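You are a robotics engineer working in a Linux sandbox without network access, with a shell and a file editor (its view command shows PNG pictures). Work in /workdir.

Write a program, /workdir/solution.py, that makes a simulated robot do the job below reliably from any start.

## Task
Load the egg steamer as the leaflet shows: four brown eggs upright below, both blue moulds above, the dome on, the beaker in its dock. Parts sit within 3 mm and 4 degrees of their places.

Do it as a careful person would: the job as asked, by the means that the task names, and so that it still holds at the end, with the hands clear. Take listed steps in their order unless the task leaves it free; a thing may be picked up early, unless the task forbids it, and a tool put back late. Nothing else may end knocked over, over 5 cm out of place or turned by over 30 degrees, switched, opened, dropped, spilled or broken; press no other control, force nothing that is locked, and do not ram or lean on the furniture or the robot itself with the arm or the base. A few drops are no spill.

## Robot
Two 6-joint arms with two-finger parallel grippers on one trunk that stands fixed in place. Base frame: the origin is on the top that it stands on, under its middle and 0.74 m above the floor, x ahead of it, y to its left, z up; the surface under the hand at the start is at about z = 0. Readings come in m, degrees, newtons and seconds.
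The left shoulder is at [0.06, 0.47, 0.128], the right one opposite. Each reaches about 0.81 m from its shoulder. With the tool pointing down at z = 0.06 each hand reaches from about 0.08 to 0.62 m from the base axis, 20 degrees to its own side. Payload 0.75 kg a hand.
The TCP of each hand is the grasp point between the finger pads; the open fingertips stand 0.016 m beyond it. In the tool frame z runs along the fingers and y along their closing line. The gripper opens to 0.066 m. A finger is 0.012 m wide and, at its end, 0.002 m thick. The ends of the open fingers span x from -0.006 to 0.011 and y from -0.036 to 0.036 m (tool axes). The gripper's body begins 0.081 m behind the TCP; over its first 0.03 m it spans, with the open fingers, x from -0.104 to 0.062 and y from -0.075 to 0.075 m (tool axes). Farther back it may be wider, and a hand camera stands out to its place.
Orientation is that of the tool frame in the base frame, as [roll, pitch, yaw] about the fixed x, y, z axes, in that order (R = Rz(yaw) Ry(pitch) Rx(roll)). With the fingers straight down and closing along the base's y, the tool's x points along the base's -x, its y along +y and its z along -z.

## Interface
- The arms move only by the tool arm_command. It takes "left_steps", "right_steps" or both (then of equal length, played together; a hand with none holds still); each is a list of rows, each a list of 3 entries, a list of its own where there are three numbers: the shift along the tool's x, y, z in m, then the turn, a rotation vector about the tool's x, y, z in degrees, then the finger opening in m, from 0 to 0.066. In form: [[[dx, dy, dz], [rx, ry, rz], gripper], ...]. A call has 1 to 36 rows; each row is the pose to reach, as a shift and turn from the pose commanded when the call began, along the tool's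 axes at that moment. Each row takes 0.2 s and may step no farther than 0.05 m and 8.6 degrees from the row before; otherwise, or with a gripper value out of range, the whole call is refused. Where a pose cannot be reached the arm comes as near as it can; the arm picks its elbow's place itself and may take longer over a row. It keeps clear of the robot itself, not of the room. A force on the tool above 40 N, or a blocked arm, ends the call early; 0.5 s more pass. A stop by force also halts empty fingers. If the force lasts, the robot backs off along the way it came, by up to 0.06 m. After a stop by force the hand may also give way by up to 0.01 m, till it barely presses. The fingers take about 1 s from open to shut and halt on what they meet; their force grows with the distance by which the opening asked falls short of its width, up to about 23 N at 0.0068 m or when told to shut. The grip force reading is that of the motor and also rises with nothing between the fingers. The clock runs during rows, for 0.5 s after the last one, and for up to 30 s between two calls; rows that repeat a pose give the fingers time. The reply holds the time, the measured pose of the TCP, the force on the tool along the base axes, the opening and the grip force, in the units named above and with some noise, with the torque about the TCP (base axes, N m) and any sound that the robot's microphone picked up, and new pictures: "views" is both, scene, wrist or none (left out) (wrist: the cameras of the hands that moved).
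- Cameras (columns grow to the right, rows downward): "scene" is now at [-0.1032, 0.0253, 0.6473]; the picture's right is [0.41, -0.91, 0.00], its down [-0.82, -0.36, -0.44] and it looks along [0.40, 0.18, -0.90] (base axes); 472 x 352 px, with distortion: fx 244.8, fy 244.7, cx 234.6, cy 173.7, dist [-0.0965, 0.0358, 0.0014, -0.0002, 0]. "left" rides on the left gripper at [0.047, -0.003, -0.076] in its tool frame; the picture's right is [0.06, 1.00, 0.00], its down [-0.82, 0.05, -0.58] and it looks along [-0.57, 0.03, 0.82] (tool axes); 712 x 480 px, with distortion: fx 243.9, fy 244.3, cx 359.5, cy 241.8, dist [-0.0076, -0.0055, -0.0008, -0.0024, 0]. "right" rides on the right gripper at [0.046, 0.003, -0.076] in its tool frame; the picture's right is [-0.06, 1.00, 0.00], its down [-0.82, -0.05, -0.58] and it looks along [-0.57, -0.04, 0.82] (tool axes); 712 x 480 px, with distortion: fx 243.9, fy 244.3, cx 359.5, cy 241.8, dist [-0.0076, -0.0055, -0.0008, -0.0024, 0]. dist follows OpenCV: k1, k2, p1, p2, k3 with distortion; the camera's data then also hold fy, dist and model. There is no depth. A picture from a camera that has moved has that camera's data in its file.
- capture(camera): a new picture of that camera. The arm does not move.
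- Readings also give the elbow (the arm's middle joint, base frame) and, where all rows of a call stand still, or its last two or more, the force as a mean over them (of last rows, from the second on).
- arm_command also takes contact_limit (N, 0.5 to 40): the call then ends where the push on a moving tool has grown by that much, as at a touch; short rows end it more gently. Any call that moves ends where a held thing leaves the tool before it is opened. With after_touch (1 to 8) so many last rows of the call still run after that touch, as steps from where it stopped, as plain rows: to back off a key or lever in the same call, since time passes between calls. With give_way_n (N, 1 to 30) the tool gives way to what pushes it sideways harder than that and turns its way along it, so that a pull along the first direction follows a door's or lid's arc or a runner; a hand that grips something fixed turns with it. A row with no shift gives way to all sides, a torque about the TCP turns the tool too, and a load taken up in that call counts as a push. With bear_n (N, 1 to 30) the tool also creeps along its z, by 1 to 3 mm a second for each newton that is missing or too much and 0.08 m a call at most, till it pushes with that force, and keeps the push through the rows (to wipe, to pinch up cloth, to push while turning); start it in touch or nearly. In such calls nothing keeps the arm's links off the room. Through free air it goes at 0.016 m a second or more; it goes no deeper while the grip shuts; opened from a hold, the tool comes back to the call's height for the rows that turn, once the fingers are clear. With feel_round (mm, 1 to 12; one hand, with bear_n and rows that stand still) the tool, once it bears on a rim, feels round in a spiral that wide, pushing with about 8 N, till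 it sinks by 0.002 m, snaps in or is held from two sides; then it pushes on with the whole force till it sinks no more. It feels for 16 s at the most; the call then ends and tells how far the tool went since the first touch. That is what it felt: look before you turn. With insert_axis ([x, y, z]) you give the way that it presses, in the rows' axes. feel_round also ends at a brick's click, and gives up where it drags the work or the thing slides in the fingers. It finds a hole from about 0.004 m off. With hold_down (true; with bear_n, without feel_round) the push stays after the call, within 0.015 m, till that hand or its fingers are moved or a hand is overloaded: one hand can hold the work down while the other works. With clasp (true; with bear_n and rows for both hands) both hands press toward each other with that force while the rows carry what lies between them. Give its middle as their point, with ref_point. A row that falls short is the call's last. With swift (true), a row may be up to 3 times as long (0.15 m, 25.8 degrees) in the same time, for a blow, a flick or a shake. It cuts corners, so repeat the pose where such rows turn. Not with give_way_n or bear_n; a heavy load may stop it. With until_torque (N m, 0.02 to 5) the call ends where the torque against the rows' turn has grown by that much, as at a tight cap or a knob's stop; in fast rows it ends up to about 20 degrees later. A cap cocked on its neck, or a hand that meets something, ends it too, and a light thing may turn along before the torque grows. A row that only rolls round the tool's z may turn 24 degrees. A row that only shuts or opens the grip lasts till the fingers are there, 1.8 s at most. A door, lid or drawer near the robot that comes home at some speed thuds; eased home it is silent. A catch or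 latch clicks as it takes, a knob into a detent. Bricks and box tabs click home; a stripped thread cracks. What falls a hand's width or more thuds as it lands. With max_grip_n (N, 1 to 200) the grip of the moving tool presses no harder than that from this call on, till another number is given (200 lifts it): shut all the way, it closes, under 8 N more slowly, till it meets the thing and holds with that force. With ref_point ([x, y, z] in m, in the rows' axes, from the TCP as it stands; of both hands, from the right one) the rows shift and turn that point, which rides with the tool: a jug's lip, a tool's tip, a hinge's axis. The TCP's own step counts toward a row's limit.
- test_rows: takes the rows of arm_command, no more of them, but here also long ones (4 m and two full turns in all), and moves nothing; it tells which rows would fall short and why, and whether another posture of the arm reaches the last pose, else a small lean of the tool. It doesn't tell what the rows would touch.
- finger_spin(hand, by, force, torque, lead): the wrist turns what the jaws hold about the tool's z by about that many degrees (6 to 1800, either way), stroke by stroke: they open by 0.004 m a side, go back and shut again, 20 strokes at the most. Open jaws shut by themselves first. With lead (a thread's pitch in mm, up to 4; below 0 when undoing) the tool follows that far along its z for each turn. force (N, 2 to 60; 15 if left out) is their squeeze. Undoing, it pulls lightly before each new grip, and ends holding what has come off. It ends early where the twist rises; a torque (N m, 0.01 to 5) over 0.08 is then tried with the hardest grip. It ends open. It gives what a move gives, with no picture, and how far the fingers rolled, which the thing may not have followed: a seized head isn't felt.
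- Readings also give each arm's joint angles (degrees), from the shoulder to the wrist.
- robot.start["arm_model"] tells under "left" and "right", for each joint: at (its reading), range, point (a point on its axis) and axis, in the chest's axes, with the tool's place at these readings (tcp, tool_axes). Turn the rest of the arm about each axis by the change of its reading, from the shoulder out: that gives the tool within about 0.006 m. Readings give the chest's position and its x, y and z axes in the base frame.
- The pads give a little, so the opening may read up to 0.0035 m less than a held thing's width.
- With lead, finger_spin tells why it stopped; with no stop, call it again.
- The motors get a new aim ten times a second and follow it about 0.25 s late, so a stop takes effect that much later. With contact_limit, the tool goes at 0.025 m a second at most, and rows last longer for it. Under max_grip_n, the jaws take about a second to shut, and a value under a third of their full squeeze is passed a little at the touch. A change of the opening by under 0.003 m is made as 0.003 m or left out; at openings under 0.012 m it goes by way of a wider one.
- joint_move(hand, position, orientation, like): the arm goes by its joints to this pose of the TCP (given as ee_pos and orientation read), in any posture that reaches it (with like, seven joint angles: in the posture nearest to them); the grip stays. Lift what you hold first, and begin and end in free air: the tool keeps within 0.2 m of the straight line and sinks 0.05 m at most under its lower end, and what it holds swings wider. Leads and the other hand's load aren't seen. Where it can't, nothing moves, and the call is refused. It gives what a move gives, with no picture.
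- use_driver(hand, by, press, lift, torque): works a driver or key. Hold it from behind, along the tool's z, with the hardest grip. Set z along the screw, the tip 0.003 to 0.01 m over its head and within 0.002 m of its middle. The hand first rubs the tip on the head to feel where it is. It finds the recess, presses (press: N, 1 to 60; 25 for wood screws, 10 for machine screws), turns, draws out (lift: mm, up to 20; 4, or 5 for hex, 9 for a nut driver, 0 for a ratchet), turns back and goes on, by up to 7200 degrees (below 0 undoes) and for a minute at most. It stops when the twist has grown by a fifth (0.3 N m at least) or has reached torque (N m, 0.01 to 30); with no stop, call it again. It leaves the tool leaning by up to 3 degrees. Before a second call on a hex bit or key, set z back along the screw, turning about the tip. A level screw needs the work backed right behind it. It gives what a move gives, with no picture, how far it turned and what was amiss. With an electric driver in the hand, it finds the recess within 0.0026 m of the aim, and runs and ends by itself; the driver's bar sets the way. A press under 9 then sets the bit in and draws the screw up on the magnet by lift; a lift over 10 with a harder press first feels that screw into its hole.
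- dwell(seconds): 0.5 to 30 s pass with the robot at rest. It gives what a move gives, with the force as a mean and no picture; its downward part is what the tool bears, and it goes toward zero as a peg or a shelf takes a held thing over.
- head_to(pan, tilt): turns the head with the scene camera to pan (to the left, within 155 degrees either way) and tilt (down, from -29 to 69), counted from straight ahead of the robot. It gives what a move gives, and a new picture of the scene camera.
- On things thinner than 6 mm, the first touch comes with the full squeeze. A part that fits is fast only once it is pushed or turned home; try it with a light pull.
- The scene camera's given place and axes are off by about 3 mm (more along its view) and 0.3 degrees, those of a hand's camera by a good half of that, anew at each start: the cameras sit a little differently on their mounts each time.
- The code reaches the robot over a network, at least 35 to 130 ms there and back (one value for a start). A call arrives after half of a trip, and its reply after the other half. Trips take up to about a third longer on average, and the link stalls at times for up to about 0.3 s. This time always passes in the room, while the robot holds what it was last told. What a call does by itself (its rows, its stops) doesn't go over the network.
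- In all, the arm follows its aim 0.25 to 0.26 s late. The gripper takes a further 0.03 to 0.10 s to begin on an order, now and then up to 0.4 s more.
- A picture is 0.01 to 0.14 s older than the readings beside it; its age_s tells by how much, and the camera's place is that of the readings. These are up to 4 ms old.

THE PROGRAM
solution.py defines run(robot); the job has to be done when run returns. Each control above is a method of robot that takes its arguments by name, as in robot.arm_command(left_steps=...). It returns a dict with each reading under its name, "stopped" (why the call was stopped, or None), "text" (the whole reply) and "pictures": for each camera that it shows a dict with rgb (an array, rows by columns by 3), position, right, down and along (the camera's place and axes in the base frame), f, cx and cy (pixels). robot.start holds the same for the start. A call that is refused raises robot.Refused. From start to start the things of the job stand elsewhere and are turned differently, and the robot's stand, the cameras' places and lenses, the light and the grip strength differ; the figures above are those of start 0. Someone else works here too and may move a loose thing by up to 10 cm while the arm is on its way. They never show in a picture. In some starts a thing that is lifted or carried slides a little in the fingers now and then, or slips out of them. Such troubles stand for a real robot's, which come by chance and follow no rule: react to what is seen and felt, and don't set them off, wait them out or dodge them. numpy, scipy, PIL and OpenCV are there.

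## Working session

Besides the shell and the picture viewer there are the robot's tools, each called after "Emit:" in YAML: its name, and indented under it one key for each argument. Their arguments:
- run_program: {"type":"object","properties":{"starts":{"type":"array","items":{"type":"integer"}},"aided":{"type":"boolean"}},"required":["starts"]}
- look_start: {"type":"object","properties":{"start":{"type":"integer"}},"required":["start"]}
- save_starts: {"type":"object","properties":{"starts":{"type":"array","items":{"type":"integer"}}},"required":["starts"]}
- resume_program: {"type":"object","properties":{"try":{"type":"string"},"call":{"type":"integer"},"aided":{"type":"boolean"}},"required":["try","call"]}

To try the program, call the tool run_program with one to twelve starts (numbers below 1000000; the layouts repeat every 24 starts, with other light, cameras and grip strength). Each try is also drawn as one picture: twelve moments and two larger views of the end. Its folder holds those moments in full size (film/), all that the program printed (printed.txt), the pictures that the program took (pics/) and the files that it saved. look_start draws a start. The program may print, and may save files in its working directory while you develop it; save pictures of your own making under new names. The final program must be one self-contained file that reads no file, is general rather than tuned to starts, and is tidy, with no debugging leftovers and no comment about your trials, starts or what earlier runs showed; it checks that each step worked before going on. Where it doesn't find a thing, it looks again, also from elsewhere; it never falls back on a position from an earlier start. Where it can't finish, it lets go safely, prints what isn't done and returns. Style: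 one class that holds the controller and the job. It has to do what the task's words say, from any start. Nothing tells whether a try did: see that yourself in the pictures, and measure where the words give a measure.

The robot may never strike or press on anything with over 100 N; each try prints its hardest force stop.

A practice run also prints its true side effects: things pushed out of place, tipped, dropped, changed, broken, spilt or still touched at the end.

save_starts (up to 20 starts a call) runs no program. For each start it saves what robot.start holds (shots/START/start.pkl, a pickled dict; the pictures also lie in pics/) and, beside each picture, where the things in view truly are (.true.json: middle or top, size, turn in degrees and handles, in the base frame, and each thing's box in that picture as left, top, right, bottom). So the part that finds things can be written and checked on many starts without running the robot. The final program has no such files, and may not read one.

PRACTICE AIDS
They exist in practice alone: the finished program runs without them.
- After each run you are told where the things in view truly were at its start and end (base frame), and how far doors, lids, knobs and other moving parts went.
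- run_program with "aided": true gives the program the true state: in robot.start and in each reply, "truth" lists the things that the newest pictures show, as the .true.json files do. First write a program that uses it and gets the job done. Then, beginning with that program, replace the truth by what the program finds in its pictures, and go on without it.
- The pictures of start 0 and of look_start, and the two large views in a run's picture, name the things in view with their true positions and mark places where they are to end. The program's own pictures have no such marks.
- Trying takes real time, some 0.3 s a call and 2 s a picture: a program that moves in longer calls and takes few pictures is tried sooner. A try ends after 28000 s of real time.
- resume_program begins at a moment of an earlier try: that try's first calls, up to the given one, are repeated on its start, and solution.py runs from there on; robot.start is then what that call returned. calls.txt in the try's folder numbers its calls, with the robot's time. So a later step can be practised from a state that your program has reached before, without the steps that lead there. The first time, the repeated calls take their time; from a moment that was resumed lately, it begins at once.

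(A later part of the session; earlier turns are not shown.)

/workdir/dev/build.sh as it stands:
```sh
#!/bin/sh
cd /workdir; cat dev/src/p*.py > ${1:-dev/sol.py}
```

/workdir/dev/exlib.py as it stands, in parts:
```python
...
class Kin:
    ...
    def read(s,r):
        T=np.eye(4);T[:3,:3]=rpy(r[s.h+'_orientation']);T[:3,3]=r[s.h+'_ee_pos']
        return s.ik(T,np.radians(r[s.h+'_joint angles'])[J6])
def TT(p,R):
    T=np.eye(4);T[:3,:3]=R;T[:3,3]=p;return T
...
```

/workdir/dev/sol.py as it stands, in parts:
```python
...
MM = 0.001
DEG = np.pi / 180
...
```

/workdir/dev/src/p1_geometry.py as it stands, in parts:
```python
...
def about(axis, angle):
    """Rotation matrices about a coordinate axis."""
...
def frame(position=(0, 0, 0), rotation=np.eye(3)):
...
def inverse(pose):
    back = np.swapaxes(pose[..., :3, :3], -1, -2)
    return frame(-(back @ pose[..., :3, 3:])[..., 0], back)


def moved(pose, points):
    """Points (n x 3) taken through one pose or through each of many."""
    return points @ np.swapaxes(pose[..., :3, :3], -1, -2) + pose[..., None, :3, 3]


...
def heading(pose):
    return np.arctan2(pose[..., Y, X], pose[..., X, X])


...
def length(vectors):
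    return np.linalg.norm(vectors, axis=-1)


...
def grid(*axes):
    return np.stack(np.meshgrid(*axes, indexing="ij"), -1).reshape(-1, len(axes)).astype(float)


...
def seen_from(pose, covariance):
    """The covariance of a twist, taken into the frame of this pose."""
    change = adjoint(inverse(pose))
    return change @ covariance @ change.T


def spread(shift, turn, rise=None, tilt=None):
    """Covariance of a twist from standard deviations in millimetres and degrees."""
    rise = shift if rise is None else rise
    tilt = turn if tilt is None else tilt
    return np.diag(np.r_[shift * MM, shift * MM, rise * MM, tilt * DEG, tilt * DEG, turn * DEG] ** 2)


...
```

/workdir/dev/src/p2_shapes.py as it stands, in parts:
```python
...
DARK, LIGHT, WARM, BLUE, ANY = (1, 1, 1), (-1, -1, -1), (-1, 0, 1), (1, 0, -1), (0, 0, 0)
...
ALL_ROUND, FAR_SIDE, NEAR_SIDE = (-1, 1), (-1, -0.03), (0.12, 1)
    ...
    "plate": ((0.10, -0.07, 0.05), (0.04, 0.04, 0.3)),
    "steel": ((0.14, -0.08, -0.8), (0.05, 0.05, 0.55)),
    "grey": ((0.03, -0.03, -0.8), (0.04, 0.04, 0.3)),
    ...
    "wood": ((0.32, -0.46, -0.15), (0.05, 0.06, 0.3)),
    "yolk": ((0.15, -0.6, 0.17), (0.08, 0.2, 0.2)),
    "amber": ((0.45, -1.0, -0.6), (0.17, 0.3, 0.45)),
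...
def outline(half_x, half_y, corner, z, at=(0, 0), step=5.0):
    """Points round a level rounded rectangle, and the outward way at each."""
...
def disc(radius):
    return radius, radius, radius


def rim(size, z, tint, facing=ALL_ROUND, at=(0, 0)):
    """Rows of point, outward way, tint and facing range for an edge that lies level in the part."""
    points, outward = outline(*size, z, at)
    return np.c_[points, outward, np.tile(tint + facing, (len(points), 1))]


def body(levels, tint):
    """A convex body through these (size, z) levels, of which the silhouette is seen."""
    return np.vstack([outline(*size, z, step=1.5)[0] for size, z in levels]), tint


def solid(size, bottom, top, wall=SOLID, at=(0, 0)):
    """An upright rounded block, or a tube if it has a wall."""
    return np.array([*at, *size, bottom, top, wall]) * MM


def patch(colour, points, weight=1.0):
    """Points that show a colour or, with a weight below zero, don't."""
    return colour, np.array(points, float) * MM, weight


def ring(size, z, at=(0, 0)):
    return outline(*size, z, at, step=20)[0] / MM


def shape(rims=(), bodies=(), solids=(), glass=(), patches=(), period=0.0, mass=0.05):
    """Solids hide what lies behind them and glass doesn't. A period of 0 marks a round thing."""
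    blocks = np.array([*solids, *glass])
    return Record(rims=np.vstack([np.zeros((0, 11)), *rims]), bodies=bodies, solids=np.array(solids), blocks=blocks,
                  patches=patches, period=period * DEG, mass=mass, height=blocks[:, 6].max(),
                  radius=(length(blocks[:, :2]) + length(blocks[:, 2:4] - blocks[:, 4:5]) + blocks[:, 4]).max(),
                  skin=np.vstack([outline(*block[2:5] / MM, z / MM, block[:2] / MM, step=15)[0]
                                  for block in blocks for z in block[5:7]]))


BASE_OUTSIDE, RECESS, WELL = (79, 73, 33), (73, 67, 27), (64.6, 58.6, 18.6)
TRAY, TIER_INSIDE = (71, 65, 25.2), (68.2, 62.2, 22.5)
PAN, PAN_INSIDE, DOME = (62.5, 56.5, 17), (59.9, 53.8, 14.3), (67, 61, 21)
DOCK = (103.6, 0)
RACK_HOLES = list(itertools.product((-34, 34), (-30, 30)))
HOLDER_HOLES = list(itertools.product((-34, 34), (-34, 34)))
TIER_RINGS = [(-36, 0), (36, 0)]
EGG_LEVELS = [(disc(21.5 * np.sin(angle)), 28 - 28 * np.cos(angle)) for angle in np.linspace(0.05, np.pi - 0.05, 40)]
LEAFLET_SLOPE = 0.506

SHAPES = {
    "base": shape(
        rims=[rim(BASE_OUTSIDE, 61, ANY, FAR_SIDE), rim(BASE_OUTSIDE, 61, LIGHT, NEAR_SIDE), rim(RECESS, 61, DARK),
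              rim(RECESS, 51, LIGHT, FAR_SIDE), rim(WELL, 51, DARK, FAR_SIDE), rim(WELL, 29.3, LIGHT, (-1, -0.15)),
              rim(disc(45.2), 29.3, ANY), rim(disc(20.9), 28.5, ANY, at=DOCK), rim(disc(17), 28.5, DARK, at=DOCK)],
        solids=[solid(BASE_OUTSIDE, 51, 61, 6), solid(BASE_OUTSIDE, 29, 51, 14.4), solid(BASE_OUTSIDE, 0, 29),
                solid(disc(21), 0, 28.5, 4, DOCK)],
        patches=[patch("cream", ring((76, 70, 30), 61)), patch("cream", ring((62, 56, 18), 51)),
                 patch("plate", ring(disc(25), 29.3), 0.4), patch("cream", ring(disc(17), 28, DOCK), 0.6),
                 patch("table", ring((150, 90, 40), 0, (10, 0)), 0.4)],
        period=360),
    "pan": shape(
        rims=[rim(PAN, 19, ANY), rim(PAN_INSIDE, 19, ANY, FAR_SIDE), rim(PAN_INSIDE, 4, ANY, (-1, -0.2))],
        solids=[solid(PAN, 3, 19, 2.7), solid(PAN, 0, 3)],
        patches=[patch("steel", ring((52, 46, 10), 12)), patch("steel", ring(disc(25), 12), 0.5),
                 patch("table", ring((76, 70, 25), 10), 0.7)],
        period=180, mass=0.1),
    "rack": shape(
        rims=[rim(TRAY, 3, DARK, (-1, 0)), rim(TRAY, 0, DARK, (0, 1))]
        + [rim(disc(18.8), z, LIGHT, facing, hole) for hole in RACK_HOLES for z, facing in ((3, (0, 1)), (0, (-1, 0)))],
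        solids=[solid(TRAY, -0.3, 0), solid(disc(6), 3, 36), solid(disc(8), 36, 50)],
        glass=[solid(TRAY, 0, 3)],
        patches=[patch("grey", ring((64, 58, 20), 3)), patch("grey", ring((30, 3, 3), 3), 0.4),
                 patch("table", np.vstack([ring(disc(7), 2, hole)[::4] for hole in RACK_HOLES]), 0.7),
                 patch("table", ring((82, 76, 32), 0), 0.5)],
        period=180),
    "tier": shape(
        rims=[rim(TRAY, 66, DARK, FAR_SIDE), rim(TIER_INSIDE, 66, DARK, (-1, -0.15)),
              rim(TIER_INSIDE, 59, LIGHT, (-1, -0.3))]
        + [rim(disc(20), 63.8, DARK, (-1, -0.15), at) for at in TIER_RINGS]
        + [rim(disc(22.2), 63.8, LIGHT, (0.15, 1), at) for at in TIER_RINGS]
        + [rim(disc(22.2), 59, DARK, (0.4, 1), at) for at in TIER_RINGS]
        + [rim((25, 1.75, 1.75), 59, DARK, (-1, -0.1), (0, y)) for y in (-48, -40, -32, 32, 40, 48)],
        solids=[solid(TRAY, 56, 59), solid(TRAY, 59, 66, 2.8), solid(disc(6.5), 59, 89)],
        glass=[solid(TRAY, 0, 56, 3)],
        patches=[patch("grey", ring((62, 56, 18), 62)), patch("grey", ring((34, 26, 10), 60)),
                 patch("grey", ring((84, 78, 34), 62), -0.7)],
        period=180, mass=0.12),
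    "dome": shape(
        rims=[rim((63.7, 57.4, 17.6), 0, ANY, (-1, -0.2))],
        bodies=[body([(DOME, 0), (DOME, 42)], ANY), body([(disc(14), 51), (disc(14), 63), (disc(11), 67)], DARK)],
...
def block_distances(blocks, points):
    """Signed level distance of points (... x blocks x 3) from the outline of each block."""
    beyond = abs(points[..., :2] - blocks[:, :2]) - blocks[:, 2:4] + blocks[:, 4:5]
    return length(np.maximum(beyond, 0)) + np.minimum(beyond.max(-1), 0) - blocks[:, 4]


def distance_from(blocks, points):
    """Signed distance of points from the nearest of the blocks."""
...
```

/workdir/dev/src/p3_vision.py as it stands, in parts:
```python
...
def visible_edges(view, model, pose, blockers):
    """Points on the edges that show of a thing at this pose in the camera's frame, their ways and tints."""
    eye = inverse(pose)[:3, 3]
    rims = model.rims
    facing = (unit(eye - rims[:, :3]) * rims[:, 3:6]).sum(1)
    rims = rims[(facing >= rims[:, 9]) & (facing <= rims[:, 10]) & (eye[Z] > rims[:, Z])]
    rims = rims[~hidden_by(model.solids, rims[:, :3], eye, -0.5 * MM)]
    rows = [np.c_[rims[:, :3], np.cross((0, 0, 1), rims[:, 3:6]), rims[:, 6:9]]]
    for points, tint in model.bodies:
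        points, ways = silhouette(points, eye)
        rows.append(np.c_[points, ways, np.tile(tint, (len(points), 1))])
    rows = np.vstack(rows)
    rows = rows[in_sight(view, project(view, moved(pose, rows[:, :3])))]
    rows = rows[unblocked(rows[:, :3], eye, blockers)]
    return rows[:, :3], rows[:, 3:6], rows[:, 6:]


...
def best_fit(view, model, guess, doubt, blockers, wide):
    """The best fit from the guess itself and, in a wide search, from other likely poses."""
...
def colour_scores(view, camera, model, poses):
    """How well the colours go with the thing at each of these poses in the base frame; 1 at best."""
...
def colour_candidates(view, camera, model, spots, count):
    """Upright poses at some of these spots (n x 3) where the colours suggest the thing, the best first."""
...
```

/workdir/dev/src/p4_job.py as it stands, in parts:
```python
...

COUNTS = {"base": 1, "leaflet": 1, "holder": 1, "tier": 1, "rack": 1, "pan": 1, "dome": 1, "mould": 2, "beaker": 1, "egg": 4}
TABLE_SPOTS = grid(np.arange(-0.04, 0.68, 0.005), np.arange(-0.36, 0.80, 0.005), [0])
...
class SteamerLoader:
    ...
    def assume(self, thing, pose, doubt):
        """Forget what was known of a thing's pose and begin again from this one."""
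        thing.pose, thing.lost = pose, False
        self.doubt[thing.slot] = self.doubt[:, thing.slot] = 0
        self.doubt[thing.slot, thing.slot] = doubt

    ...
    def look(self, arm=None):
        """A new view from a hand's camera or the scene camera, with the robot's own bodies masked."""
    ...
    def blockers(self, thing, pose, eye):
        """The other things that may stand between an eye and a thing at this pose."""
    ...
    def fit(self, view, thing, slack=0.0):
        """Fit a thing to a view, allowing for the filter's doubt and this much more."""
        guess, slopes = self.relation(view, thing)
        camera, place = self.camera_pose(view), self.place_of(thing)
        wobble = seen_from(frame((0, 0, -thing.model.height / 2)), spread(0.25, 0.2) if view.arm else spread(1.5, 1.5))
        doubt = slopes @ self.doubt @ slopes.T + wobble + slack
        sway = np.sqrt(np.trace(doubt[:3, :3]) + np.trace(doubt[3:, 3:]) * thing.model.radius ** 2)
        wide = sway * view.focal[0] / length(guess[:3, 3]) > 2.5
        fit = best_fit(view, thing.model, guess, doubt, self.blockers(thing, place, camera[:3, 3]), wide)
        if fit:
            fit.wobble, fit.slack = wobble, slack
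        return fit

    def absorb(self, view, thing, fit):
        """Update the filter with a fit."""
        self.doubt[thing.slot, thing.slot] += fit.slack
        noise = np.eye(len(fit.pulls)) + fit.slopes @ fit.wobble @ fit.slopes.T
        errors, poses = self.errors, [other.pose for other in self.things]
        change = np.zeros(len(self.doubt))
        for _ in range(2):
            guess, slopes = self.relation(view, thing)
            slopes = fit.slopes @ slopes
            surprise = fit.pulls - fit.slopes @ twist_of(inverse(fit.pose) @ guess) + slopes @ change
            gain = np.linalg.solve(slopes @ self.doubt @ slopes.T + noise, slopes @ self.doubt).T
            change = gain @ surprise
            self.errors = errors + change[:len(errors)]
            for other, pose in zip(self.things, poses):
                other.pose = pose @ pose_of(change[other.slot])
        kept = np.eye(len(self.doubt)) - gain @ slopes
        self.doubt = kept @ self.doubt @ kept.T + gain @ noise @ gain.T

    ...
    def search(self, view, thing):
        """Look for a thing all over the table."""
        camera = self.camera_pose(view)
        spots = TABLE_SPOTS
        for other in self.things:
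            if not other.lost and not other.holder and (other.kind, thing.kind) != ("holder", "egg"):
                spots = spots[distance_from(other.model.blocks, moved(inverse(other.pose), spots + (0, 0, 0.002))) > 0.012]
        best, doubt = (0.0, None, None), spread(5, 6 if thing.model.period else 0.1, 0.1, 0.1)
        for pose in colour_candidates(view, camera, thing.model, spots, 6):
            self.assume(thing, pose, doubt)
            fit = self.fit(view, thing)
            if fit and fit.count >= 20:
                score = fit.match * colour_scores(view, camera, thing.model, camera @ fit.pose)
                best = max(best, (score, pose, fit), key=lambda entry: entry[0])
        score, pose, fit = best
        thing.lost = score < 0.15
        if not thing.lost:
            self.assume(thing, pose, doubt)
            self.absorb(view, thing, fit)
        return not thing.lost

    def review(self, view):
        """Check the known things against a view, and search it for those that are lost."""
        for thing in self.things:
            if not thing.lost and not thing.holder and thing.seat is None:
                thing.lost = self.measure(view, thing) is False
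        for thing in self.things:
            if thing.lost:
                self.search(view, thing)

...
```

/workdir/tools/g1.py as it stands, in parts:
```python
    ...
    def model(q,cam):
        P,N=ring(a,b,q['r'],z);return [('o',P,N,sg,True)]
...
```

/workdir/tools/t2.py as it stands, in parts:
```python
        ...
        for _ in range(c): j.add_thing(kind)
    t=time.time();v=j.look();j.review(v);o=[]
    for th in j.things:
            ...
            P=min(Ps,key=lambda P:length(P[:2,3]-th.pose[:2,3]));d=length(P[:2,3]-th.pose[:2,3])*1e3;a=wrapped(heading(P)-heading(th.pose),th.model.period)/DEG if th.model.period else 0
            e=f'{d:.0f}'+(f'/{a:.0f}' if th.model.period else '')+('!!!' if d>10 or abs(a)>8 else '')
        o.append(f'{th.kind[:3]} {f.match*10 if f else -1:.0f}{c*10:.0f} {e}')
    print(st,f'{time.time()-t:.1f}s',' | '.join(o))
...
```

```bash
cd /workdir; sed -i 's/solids=np.array(solids), blocks=blocks,/solids=blocks[:len(solids)], blocks=blocks,/' dev/src/p2_shapes.py; dev/build.sh; wc -l dev/src/*; python tools/t2.py
```

```text
  177 dev/src/p1_geometry.py
  223 dev/src/p2_shapes.py
  255 dev/src/p3_vision.py
  418 dev/src/p4_job.py
  170 dev/src/p5_job.py
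 1243 total
0 8.3s base:LOST | lea 95  | hol 97  | tie 68 15/-1!!! | rac 66 544/-80!!! | pan 88 14/-1!!! | dom 77 13/1!!! | mou 48 14!!! | mou 39 15!!! | bea 54 14!!! | egg 108 15!!! | egg 108 15!!! | egg 108 14!!! | egg 76 16!!!
1 7.2s bas 77 2/2 | lea 94  | hol 97  | tie 68 4/2 | rac 96 458/89!!! | pan 88 8/0 | dom 85 9/1 | mou 38 5 | mou 37 6 | bea 54 4 | egg 109 5 | egg 109 5 | egg 107 4 | egg 86 4
2 7.7s bas 87 6/1 | leaflet:LOST | hol 97 6/0 | tie 55 5/3 | rac 98 8/-0 | pan 89 9/0 | dom 87 12/-0!!! | mou 47 7 | mou 46 7 | beaker:LOST | egg 108 6 | egg 107 7 | egg 106 7 | egg 84 9
3 6.9s bas 87 6/1 | lea 83  | hol 97 5/0 | tie 68 3/-0 | rac 97 6/0 | pan 78 4/1 | dom 87 10/-1!!! | mou 48 5 | mou 48 7 | bea 54 6 | egg 109 5 | egg 108 6 | egg 108 5 | egg 108 5
4 7.8s base:LOST | lea 103  | hol 96 6/-1 | tie 67 9/-0 | rac 98 9/-0 | pan:LOST | dom 88 8/-1 | mou 57 6 | mou 45 8 | bea 44 261!!! | egg 109 7 | egg 107 6 | egg -16 7 | egg -15 10!!!
5 7.0s base:LOST | lea 104  | hol 96  | tie 67 8/-3 | rac 97 5/-0 | pan 87 3/1 | dom 76 5/-2 | mou 38 7 | mou 48 6 | bea 54 8 | egg 109 7 | egg 109 10 | egg 86 9 | egg 76 10!!!
6 6.8s base:LOST | lea 82  | hol 96 15/-0!!! | tier:LOST | rac 98 26/1!!! | pan 78 26/-5!!! | dom 88 28/0!!! | mou 38 22!!! | mou 37 20!!! | bea 54 238!!! | egg 109 19!!! | egg 66 19!!! | egg 85 18!!! | egg:LOST
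7 7.8s base:LOST | lea 94  | hol 56  | tie 67 5/1 | rac 96 438/-90!!! | pan 87 7/-0 | dom 76 8/-1 | mou 35 6 | mou 34 6 | bea 64 5 | egg 108 5 | egg 96 6 | egg 76 6 | egg -17 8
8 6.5s base:LOST | lea 95  | hol 84  | tie 58 32/0!!! | rac 97 42/1!!! | pan 77 36/-0!!! | dom 66 41/3!!! | mould:LOST | mould:LOST | bea 54 32!!! | egg 97 31!!! | egg 106 29!!! | egg 96 31!!! | egg 86 29!!!
9 8.4s bas 26 291/-89!!! | lea 94  | hol 97  | tie 68 16/-1!!! | rac 96 18/0!!! | pan 78 20/1!!! | dom 87 17/-1!!! | mou 46 14!!! | mou 46 12!!! | bea 64 9 | egg 109 9 | egg 108 9 | egg 108 6 | egg 107 4
10 6.6s base:LOST | lea 95  | hol 96  | tie 58 4/-1 | rac 86 5/2 | pan 87 5/0 | dom 76 6/4 | mou 37 3 | mou 37 2 | bea 56 4 | egg 109 4 | egg 108 3 | egg 97 4 | egg 66 5
11 8.6s bas 87 4/0 | lea 83  | hol 94  | tie 67 7/-1 | rac 97 5/0 | pan 87 6/1 | dom 76 6/1 | mou 47 7 | mou 45 5 | bea 63 7 | egg 108 5 | egg 107 3 | egg 107 3 | egg 97 4
12 7.7s bas 76 1/0 | leaflet:LOST | hol 96 2/-1 | tie 55 6/1 | rac 99 3/0 | pan 79 5/-0 | dom 88 6/1 | mou 45 2 | mould:LOST | bea 54 2 | egg 107 2 | egg 106 2 | egg 106 4 | egg 96 3
13 6.5s bas 77 8/1 | leaflet:LOST | hol 96 7/0 | tie 44 9/1 | rac 107 9/1 | pan 46 379/-88!!! | dom 76 10/1 | mou 38 9 | mou 38 9 | bea 44 6 | egg 107 8 | egg 106 9 | egg 106 9 | egg 105 9
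14 7.4s base:LOST | lea 104  | hol 87  | tie 68 30/-1!!! | rac 97 31/-1!!! | pan 78 31/1!!! | dom 76 31/3!!! | mou 38 23!!! | mou 45 28!!! | bea 54 26!!! | egg 109 27!!! | egg 108 24!!! | egg 108 27!!! | egg 98 27!!!
15 7.9s base:LOST | lea 95  | hol 97  | tie 67 14/0!!! | rac 98 8/1 | pan:LOST | dom 86 6/1 | mou 37 3 | mou 36 1 | bea 53 4 | egg 108 5 | egg 108 4 | egg 108 8 | egg 108 8
16 6.6s base:LOST | lea 93  | hol 87 11/0!!! | tie 57 18/0!!! | rac 97 12/1!!! | pan:LOST | dom 76 11/3!!! | mou 38 10 | mou 37 10!!! | bea 44 96!!! | egg 108 11!!! | egg 107 11!!! | egg 76 11!!! | egg:LOST
17 7.9s base:LOST | lea 103  | hol 97  | tie 58 14/-0!!! | rac 97 2/1 | pan 88 5/1 | dom 77 8/-1 | mou 48 4 | mou 47 5 | bea 55 5 | egg 108 8 | egg 108 6 | egg 107 8 | egg 97 5
18 8.8s base:LOST | lea 94  | hol 86  | tie 67 5/1 | rac 96 591/-78!!! | pan 87 6/0 | dom 76 7/0 | mou 46 5 | mou 45 5 | bea 65 5 | egg 109 4 | egg 109 4 | egg -16 4 | egg -16 9
19 8.3s base:LOST | lea 92  | hol 96 14/-0!!! | tie 57 18/-1!!! | rac 97 16/0!!! | pan 79 15/-1!!! | dom 76 16/-0!!! | mou 39 14!!! | mou 37 14!!! | bea 55 12!!! | egg 109 14!!! | egg 109 14!!! | egg 108 13!!! | egg 75 12!!!
20 7.9s bas 67 4/1 | lea 95  | hol 97  | tie 58 4/-0 | rac 97 5/0 | pan 77 5/1 | dom 76 8/-1 | mou 38 5 | mou 37 6 | bea 44 118!!! | egg 108 5 | egg 97 6 | egg 85 5 | egg:LOST
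21 7.6s bas 76 6/1 | lea 74  | hol 96 3/1 | tier:LOST | rac 98 11/0!!! | pan 69 10/2!!! | dom 77 18/0!!! | mou 38 8 | mou 38 7 | bea 44 121!!! | egg 108 4 | egg 108 9 | egg 107 6 | egg 75 5
22 7.4s bas 77 9/-0 | lea 94  | hol 96 6/0 | tie 58 0/1 | rac 97 12/1!!! | pan 78 9/1 | dom 88 19/-0!!! | mould:LOST | mould:LOST | bea 54 10 | egg 108 5 | egg 97 7 | egg 85 3 | egg 67 7
23 7.4s bas 77 10/0!!! | lea 92  | hol 96 10/1!!! | tie 36 7/1 | rac 98 20/1!!! | pan 89 18/-0!!! | dom 77 19/3!!! | mou 37 14!!! | mou 35 13!!! | bea 54 10!!! | egg 98 12!!! | egg 107 12!!! | egg 97 11!!! | egg 86 10!!!
24 8.9s bas 77 4/1 | lea 95  | hol 96  | tie 57 3/-0 | rac 65 543/-79!!! | pan 88 6/-0 | dom 77 6/1 | mou 48 7 | mou 37 1 | bea 63 7 | egg 108 5 | egg 107 4 | egg 107 4 | egg 76 6
25 6.8s bas 77 5/1 | lea 94  | hol 96  | tie 58 8/0 | rac 97 4/-0 | pan 87 5/-0 | dom 86 5/0 | mou 37 5 | mou 47 6 | bea 55 6 | egg 108 7 | egg 108 6 | egg 107 9 | egg 76 6
26 8.6s bas 46 13/-100!!! | lea 93  | hol 96 13/1!!! | tier:LOST | rac 98 13/2!!! | pan 67 15/1!!! | dom 77 13/2!!! | mou 38 9 | mou 38 6 | bea 63 8 | egg 109 12!!! | egg 109 13!!! | egg 108 8 | egg 53 17!!!
27 8.6s bas 87 10/1 | lea 93  | hol 97 14/1!!! | tie 68 18/-0!!! | rac 97 10/1!!! | pan 89 12/1!!! | dom 87 11/-1!!! | mou 48 11!!! | mou 47 11!!! | bea 64 15!!! | egg 109 15!!! | egg 108 14!!! | egg 107 14!!! | egg 107 13!!!
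```

```bash
cd /workdir; python - <<'E'
p='dev/src/p4_job.py';s=open(p).read()
s=s.replace('''spots = spots[distance_from(other.model.blocks, moved(inverse(other.pose), spots + (0, 0, 0.002))) > 0.012]''','''spots = spots[block_distances(other.model.blocks, moved(inverse(other.pose), spots)[:, None]).min(-1) > 0.008]''')
s=s.replace('''        wobble = seen_from(frame((0, 0, -thing.model.height / 2)), spread(0.25, 0.2) if view.arm else spread(1.5, 1.5))
        doubt = slopes @ self.doubt @ slopes.T + wobble + slack
''','''        doubt = slopes @ self.doubt @ slopes.T + spread(0.25, 0.2) + slack
''')
s=s.replace('''            fit.wobble, fit.slack = wobble, slack
''','''            fit.slack = slack
''')
s=s.replace('''        """Update the filter with a fit."""
        self.doubt[thing.slot, thing.slot] += fit.slack
        noise = np.eye(len(fit.pulls)) + fit.slopes @ fit.wobble @ fit.slopes.T
''','''        """Update the filter with a fit. Blur biases a fit by a share of a pixel, which matters most for its depth."""
        self.doubt[thing.slot, thing.slot] += fit.slack
        middle = frame((0, 0, thing.model.height / 2))
        sight = inverse(fit.pose @ middle)[:3, 3]
        blur = 0.3 * length(sight) / view.focal[0]
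        bias = spread(np.hypot(blur / MM, 0.2), np.hypot(blur / thing.model.radius / DEG, 0.15))
        bias[:3, :3] += np.outer(sight, sight) * (2 * blur / thing.model.radius) ** 2
        bias[3:5, 3:5] *= 4
        noise = np.eye(len(fit.pulls)) + fit.slopes @ seen_from(inverse(middle), bias) @ fit.slopes.T
''')
open(p,'w').write(s)
E
dev/build.sh; python tools/t2.py 0 4 8 13
```

```text
0 9.0s base:LOST | lea 95  | hol 97  | tie 68 17/-1!!! | rac 96 544/-81!!! | pan 88 17/-1!!! | dom 77 16/1!!! | mou 48 17!!! | mou 39 18!!! | bea 53 17!!! | egg 108 17!!! | egg 108 18!!! | egg 108 17!!! | egg 76 18!!!
4 9.0s base:LOST | lea 103  | hol 86 25/-1!!! | tie 57 28/-0!!! | rac 98 24/-1!!! | pan:LOST | dom 88 23/-1!!! | mou 47 22!!! | mou 45 23!!! | bea 44 269!!! | egg 108 22!!! | egg 107 22!!! | egg 107 21!!! | egg 96 26!!!
8 6.9s base:LOST | lea 95  | hol 84  | tie 58 23/0!!! | rac 97 25/-0!!! | pan 78 24/0!!! | dom 66 25/2!!! | mould:LOST | mould:LOST | beaker:LOST | egg 97 24!!! | egg 96 23!!! | egg 96 22!!! | egg 86 22!!!
13 7.1s bas 67 18/1!!! | lea 92  | hol 86 18/0!!! | tie 44 23/0!!! | rac 96 18/1!!! | pan 36 358/-85!!! | dom 76 16/1!!! | mou 38 16!!! | mou 38 15!!! | bea 44 15!!! | egg 107 15!!! | egg 96 14!!! | egg 96 14!!! | egg 105 13!!!
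```

View /workdir/v/a.png

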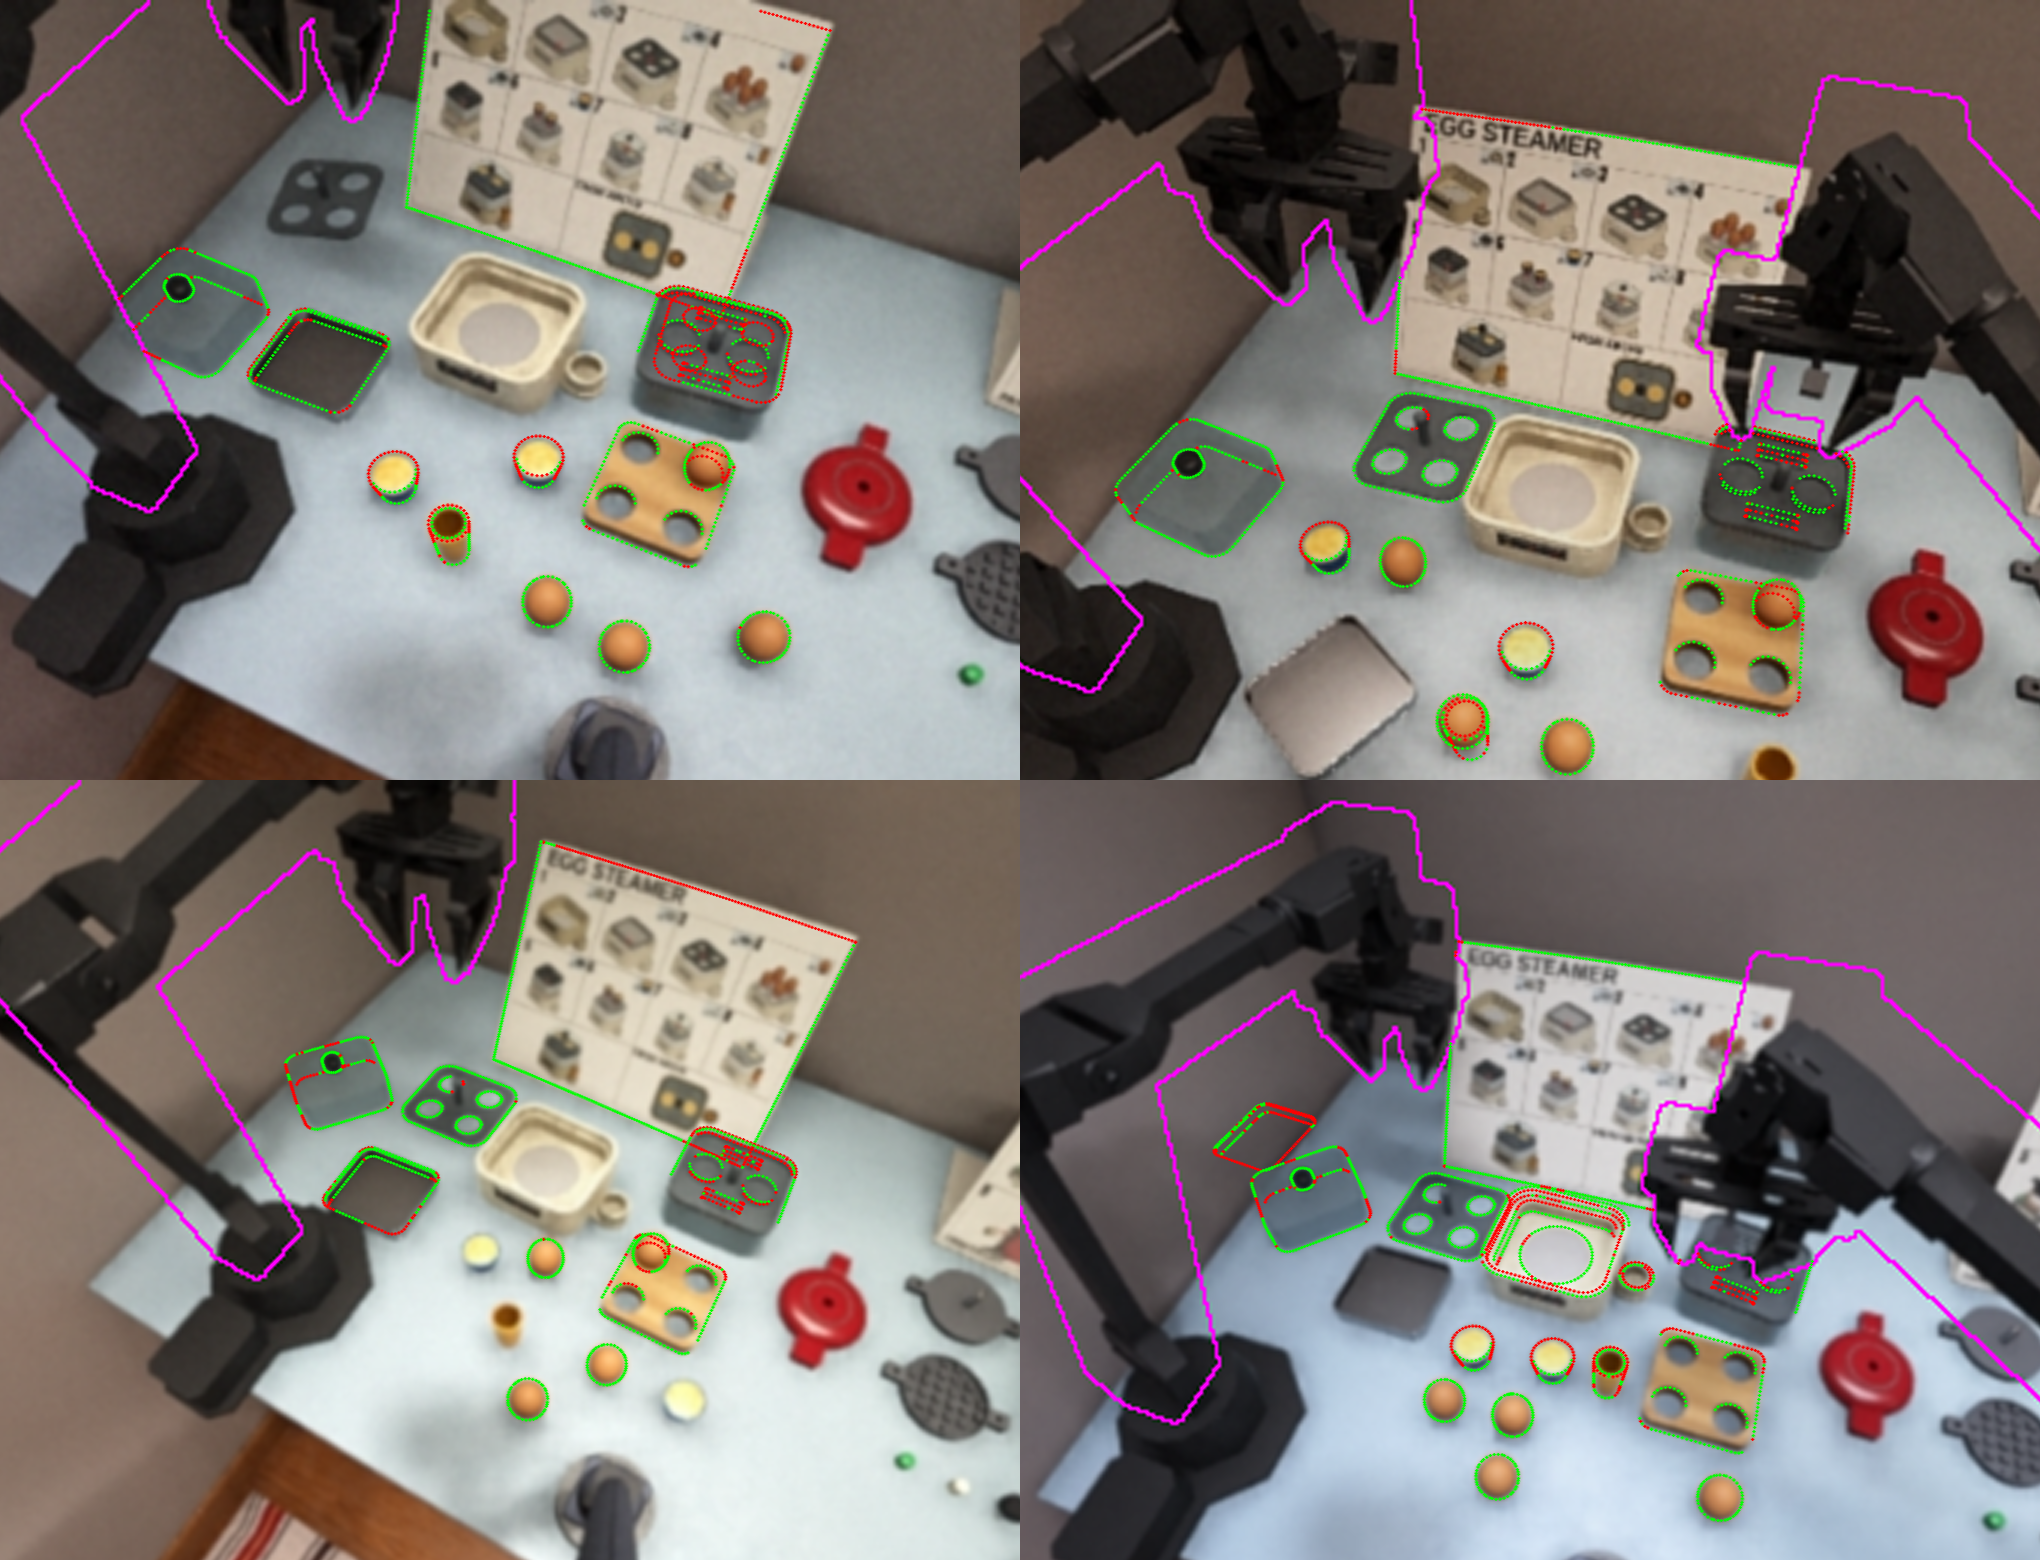

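```bash
cd /workdir; python - <<'E'
p='dev/src/p2_shapes.py';s=open(p).read()
a=s.index('def shape(');b=s.index('BASE_OUTSIDE, RECESS')
s=s[:a]+'''def edges(rims=(), bodies=()):
    return Record(rims=np.vstack([np.zeros((0, 11)), *rims]), bodies=bodies)


def shape(near, far=None, solids=(), glass=(), patches=(), period=0.0, mass=0.05):
    """Near and far are the edges that show from close by and from afar.

    Solids hide what lies behind them and glass doesn't. A period of 0 marks a round thing.
    """
    blocks = np.array([*solids, *glass])
    return Record(near=near, far=far or near, solids=blocks[:len(solids)], blocks=blocks,
                  patches=patches, period=period * DEG, mass=mass, height=blocks[:, 6].max(),
                  radius=(length(blocks[:, :2]) + length(blocks[:, 2:4] - blocks[:, 4:5]) + blocks[:, 4]).max(),
                  skin=np.vstack([outline(*block[2:5] / MM, z / MM, block[:2] / MM, step=15)[0]
                                  for block in blocks for z in block[5:7]]))


'''+s[b:]
a=s.index('SHAPES = {');b=s.index('MAST = ')
s=s[:a]+'''SHAPES = {
    "base": shape(
        edges([rim(BASE_OUTSIDE, 61, ANY, FAR_SIDE), rim(BASE_OUTSIDE, 61, LIGHT, NEAR_SIDE), rim(RECESS, 61, DARK),
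               rim(RECESS, 51, LIGHT, FAR_SIDE), rim(WELL, 51, DARK, FAR_SIDE), rim(WELL, 29.3, LIGHT, (-1, -0.15)),
               rim(disc(45.2), 29.3, ANY), rim(disc(20.9), 28.5, ANY, at=DOCK), rim(disc(17), 28.5, DARK, at=DOCK)]),
        edges([rim(BASE_OUTSIDE, 61, LIGHT, NEAR_SIDE), rim(disc(45.2), 29.3, BLUE), rim(disc(20.9), 0, WARM, NEAR_SIDE, DOCK)],
              [body([(BASE_OUTSIDE, 0), (BASE_OUTSIDE, 61)], ANY)]),
        solids=[solid(BASE_OUTSIDE, 51, 61, 6), solid(BASE_OUTSIDE, 29, 51, 14.4), solid(BASE_OUTSIDE, 0, 29),
                solid(disc(21), 0, 28.5, 4, DOCK)],
        patches=[patch("cream", ring((76, 70, 30), 61)), patch("cream", ring((62, 56, 18), 51)),
                 patch("plate", ring(disc(25), 29.3), 0.4), patch("cream", ring(disc(15), 22, DOCK), 0.8),
                 patch("cream", ring((150, 100, 50), 15, (10, 0)), -0.5)],
        period=360),
    "pan": shape(
        edges([rim(PAN, 19, ANY), rim(PAN_INSIDE, 19, ANY, FAR_SIDE), rim(PAN_INSIDE, 4, ANY, (-1, -0.2))]),
        edges([], [body([(PAN, 0), (PAN, 19)], ANY)]),
        solids=[solid(PAN, 3, 19, 2.7), solid(PAN, 0, 3)],
        patches=[patch("steel", ring((52, 46, 10), 12)), patch("steel", ring(disc(25), 12), 0.5),
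                 patch("steel", ring((76, 70, 25), 10), -1)],
        period=180, mass=0.1),
    "rack": shape(
        edges([rim(TRAY, 3, DARK, (-1, 0)), rim(TRAY, 0, DARK, (0, 1))]
              + [rim(disc(18.8), z, LIGHT, side, at) for at in RACK_HOLES for z, side in ((3, (0, 1)), (0, (-1, 0)))]),
        solids=[solid(TRAY, -0.3, 0), solid(disc(6), 3, 36), solid(disc(8), 36, 50)],
        glass=[solid(TRAY, 0, 3)],
        patches=[patch("grey", ring((64, 58, 20), 3)), patch("grey", ring((30, 3, 3), 3), 0.4),
                 patch("grey", np.vstack([ring(disc(7), 2, at)[::4] for at in RACK_HOLES]), -1),
                 patch("grey", ring((82, 76, 32), 0), -0.5)],
        period=180),
    "tier": shape(
        edges([rim(TRAY, 66, DARK, FAR_SIDE), rim(TIER_INSIDE, 66, DARK, (-1, -0.15)), rim(TIER_INSIDE, 59, LIGHT, (-1, -0.3))]
              + [rim(disc(20), 63.8, DARK, (-1, -0.15), at) for at in TIER_RINGS]
              + [rim(disc(22.2), 63.8, LIGHT, (0.15, 1), at) for at in TIER_RINGS]
              + [rim(disc(22.2), 59, DARK, (0.4, 1), at) for at in TIER_RINGS]
              + [rim((25, 1.75, 1.75), 59, DARK, (-1, -0.1), (0, y)) for y in (-48, -40, -32, 32, 40, 48)]),
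        edges([rim(disc(20), 61, ANY, at=at) for at in TIER_RINGS], [body([(TRAY, 0), (TRAY, 66)], DARK)]),
        solids=[solid(TRAY, 56, 59), solid(TRAY, 59, 66, 2.8), solid(disc(6.5), 59, 89)],
        glass=[solid(TRAY, 0, 56, 3)],
        patches=[patch("grey", ring((62, 56, 18), 62)), patch("grey", ring((34, 26, 10), 60)),
                 patch("grey", ring((84, 78, 34), 62), -0.7)],
        period=180, mass=0.12),
    "dome": shape(
        edges([rim((63.7, 57.4, 17.6), 0, ANY, (-1, -0.2))], [body([(DOME, 0), (DOME, 42)], ANY), body(DOME_KNOB, DARK)]),
        edges([], [body([(DOME, 0), (DOME, 42)], ANY), body(DOME_KNOB, DARK)]),
        solids=[solid(disc(7), 45, 51), solid(disc(14), 51, 67)],
        glass=[solid(DOME, 0, 45)],
        patches=[patch("teal", ring((56, 50, 15), 25)), patch("black", ring(disc(6), 60), 0.7),
                 patch("teal", ring((88, 82, 32), 25), -0.5)],
        period=180, mass=0.09),
    "egg": shape(
        edges([], [body(EGG_LEVELS, WARM)]),
        solids=[solid(disc(15), 0, 8), solid(disc(21.5), 8, 46), solid(disc(16), 46, 56)],
        patches=[patch("shell", np.vstack([ring(disc(13), 28)[::2], ring(disc(5), 38)[::6], ring(disc(5), 18)[::6]])),
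                 patch("shell", ring(disc(32), 28), -0.6)],
        mass=0.06),
    "mould": shape(
        edges([rim(disc(21.8), 30, WARM, (0, 1)), rim(disc(21.3), 27.5, WARM, FAR_SIDE)],
              [body([(disc(18), 0), (disc(24), 30)], BLUE)]),
        edges([rim(disc(21), 29, WARM), rim(disc(18), 0, DARK, (0.25, 1))]),
        solids=[solid(disc(17), 0, 12), solid(disc(24), 24, 27), solid(disc(24), 27, 30, 2)],
        glass=[solid(disc(22), 10, 24)],
        patches=[patch("yolk", ring(disc(13), 28)), patch("yolk", ring(disc(30), 28), -0.6)],
        mass=0.04),
    "beaker": shape(
        edges([rim(disc(14.8), 60, DARK), rim(disc(18), 60, LIGHT, (0.2, 1))], [body(BEAKER_LEVELS, WARM)]),
        edges([rim(disc(13), 60, DARK)], [body(BEAKER_LEVELS, WARM)]),
        solids=[solid(disc(16), 0, 30, 3), solid(disc(18), 30, 60, 3)],
        patches=[patch("amber", np.vstack([ring(disc(9), z)[::3] for z in (15, 35, 55)])),
                 patch("amber", ring(disc(36), 35), -0.5)],
        mass=0.02),
    "holder": shape(
        edges([rim(HOLDER, 19, WARM, FAR_SIDE), rim(HOLDER, 0, WARM, NEAR_SIDE)]
              + [rim(disc(19), 19, DARK, FAR_SIDE, at) for at in HOLDER_HOLES]),
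        solids=[solid(HOLDER, 0, 19)],
        patches=[patch("wood", ring((57, 57, 12), 17)), patch("wood", ring((72, 72, 20), 12), -1),
                 patch("wood", np.vstack([grid([0], range(-50, 51, 10), [19]), grid(range(-50, 51, 10), [0], [19])]))],
        period=90),
    "leaflet": shape(
        edges([], [(leaflet_points((-210, 210), (0, 265)) * MM, ANY)]),
        glass=[solid((150, 210, 1), 0, z + 24, at=(150 + LEAFLET_SLOPE * z, 0)) for z in range(0, 265, 24)],
        patches=[patch("cream", leaflet_points(range(-200, 201, 40), range(10, 260, 40))),
                 patch("cream", leaflet_points((-228, 228), range(10, 260, 20)), -0.5),
                 patch("cream", grid([-15], range(-200, 201, 20), [0]), -0.5)],
        period=360),
}
'''+s[b:]
s=s.replace('''LEAFLET_SLOPE = 0.506
''','''BEAKER_LEVELS = [(disc(14.5), 0), (disc(18), 60)]
DOME_KNOB = [(disc(14), 51), (disc(14), 63), (disc(11), 67)]
HOLDER = (61, 61, 14)
LEAFLET_SLOPE = 0.506


def leaflet_points(across, heights):
    return np.array([(LEAFLET_SLOPE * z, y, z) for y, z in grid(across, heights)])

''')
s=s.replace('"steel": ((0.14, -0.08, -0.8), (0.05, 0.05, 0.55))','"steel": ((0.13, -0.08, -0.65), (0.045, 0.05, 0.7))').replace('"yolk": ((0.15, -0.6, 0.17), (0.08, 0.2, 0.2))','"yolk": ((0.13, -0.55, 0.17), (0.09, 0.2, 0.2))')
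open(p,'w').write(s)
p='dev/src/p3_vision.py';s=open(p).read()
s=s.replace('''    rims = model.rims
''','''    drawing = model.near if length(eye) / view.focal[0] < 1.7 * MM else model.far
    rims = drawing.rims
''').replace("in model.bodies:","in drawing.bodies:")
open(p,'w').write(s)
p='dev/src/p4_job.py';s=open(p).read()
s=s.replace('''COUNTS = {"base": 1, "leaflet": 1, "holder": 1, "tier": 1, "rack": 1, "pan": 1, "dome": 1, "mould": 2, "beaker": 1, "egg": 4}''','''COUNTS = {"leaflet": 1, "base": 1, "holder": 1, "rack": 1, "dome": 1, "tier": 1, "pan": 1, "egg": 4, "mould": 2, "beaker": 1}''')
a=s.index('        best, doubt = (0.0, None, None)');b=s.index('    def review(')
s=s[:a]+'''        best, doubt = (0.0, None), spread(5, 6 if thing.model.period else 0.1, 0.1, 0.1)
        for pose in colour_candidates(view, camera, thing.model, spots, 6):
            guess = inverse(camera) @ pose
            fit = best_fit(view, thing.model, guess, doubt + spread(0.5, 0.3), self.blockers(thing, pose, camera[:3, 3]), True)
            if fit and fit.count >= 20:
                pose = camera @ fit.pose
                score = fit.match * colour_scores(view, camera, thing.model, pose)
                self.scores.append((thing.kind, score, pose))
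                best = max(best, (score, frame(pose[:3, 3] * [1, 1, 0], about(Z, heading(pose)))), key=lambda entry: entry[0])
        if best[0] > 0.15:
            self.assume(thing, best[1], doubt)
        return not thing.lost

'''+s[b:]
s=s.replace("if not thing.lost and not thing.holder and thing.seat is None:","if not thing.lost and not thing.holder and thing.seat is None and thing.kind != \"leaflet\":")
open(p,'w').write(s)
p='tools/t2.py';s=open(p).read()
s=s.replace("t=time.time();v=j.look();j.review(v);o=[]","t=time.time();j.scores=[];v=j.look();j.review(v);o=[]\n    for k,sc,P in j.scores:\n        Ps=[Q for kk,Q in TT if kk==k]\n        if Ps: SC.setdefault((k,min(length(Q[:2,3]-P[:2,3]) for Q in Ps)<.016),{}).setdefault(st,[]).append(sc)")
s=s.replace("ims=[]","ims=[];SC={}").replace("o.append(f'{th.kind[:3]} {f.match","if '!' in e or not f or f.match<.5: o.append(f'{th.kind[:3]} {f.match").replace("d>10 or abs(a)>8","d>14 or abs(a)>8")
s+="for k,v in sorted(SC.items()): print(k,np.percentile([max(x) for x in v.values()],[0,10,50,90,100]))\n"
open(p,'w').write(s)
E
dev/build.sh; python tools/t2.py
```

```text
0 9.2s rack:LOST | bea 53 6
1 9.2s egg -17 2 | egg -17 2
2 8.9s leaflet:LOST | beaker:LOST
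3 9.0s leaflet:LOST | bas 56 4/-99!!!
4 8.5s bas 85 7/-180!!! | beaker:LOST
5 8.4s egg -17 5 | egg -16 6 | bea 54 126!!!
6 9.0s leaflet:LOST | bas 36 242/-97!!! | egg -16 3 | egg -16 3
7 9.4s base:LOST | egg -16 2 | egg -16 2
8 9.4s 
9 9.2s bea 54 6
10 9.6s egg -17 0 | egg -17 1
11 9.1s 
12 8.5s leaflet:LOST
13 8.7s leaflet:LOST | pan 54 296/70!!! | bea 54 3
14 8.9s bas 55 1/-92!!!
15 8.7s 
16 9.2s beaker:LOST
17 9.8s bas 55 2/-92!!!
18 9.5s bas 55 2/-99!!! | rack:LOST | egg -16 3 | egg -16 3
19 8.9s leaflet:LOST | bas 36 305/-101!!!
20 9.3s egg -17 4 | egg -17 5
21 8.5s leaflet:LOST | base:LOST
22 9.2s egg -17 8 | egg -17 8 | egg -17 8
23 9.2s egg -17 7 | egg -17 7
24 8.9s rack:LOST
25 8.8s 
26 8.5s leaflet:LOST | bas 66 4/-93!!!
27 8.7s 
('base', np.False_) [0.07 0.1  0.13 0.18 0.21]
('base', np.True_) [0.24 0.29 0.42 0.47 0.47]
('beaker', np.False_) [0.01 0.02 0.04 0.15 0.17]
('beaker', np.True_) [0.11 0.15 0.22 0.3  0.4 ]
('dome', np.False_) [0.06 0.07 0.12 0.16 0.28]
('dome', np.True_) [0.42 0.43 0.5  0.63 0.67]
('egg', np.False_) [-0.    0.05  0.07  0.09  0.09]
('egg', np.True_) [0.64 0.72 0.81 0.86 0.89]
('holder', np.False_) [0.05 0.06 0.07 0.1  0.1 ]
('holder', np.True_) [0.3  0.34 0.42 0.5  0.57]
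('mould', np.False_) [-0.01  0.03  0.04  0.05  0.06]
('mould', np.True_) [0.41 0.44 0.67 0.72 0.75]
('pan', np.False_) [0.11 0.12 0.15 0.2  0.25]
('pan', np.True_) [0.37 0.51 0.61 0.69 0.75]
('rack', np.False_) [0.03 0.05 0.09 0.11 0.14]
('rack', np.True_) [0.05 0.2  0.41 0.48 0.58]
('tier', np.False_) [0.13 0.16 0.18 0.22 0.37]
('tier', np.True_) [0.27 0.33 0.47 0.53 0.61]
```

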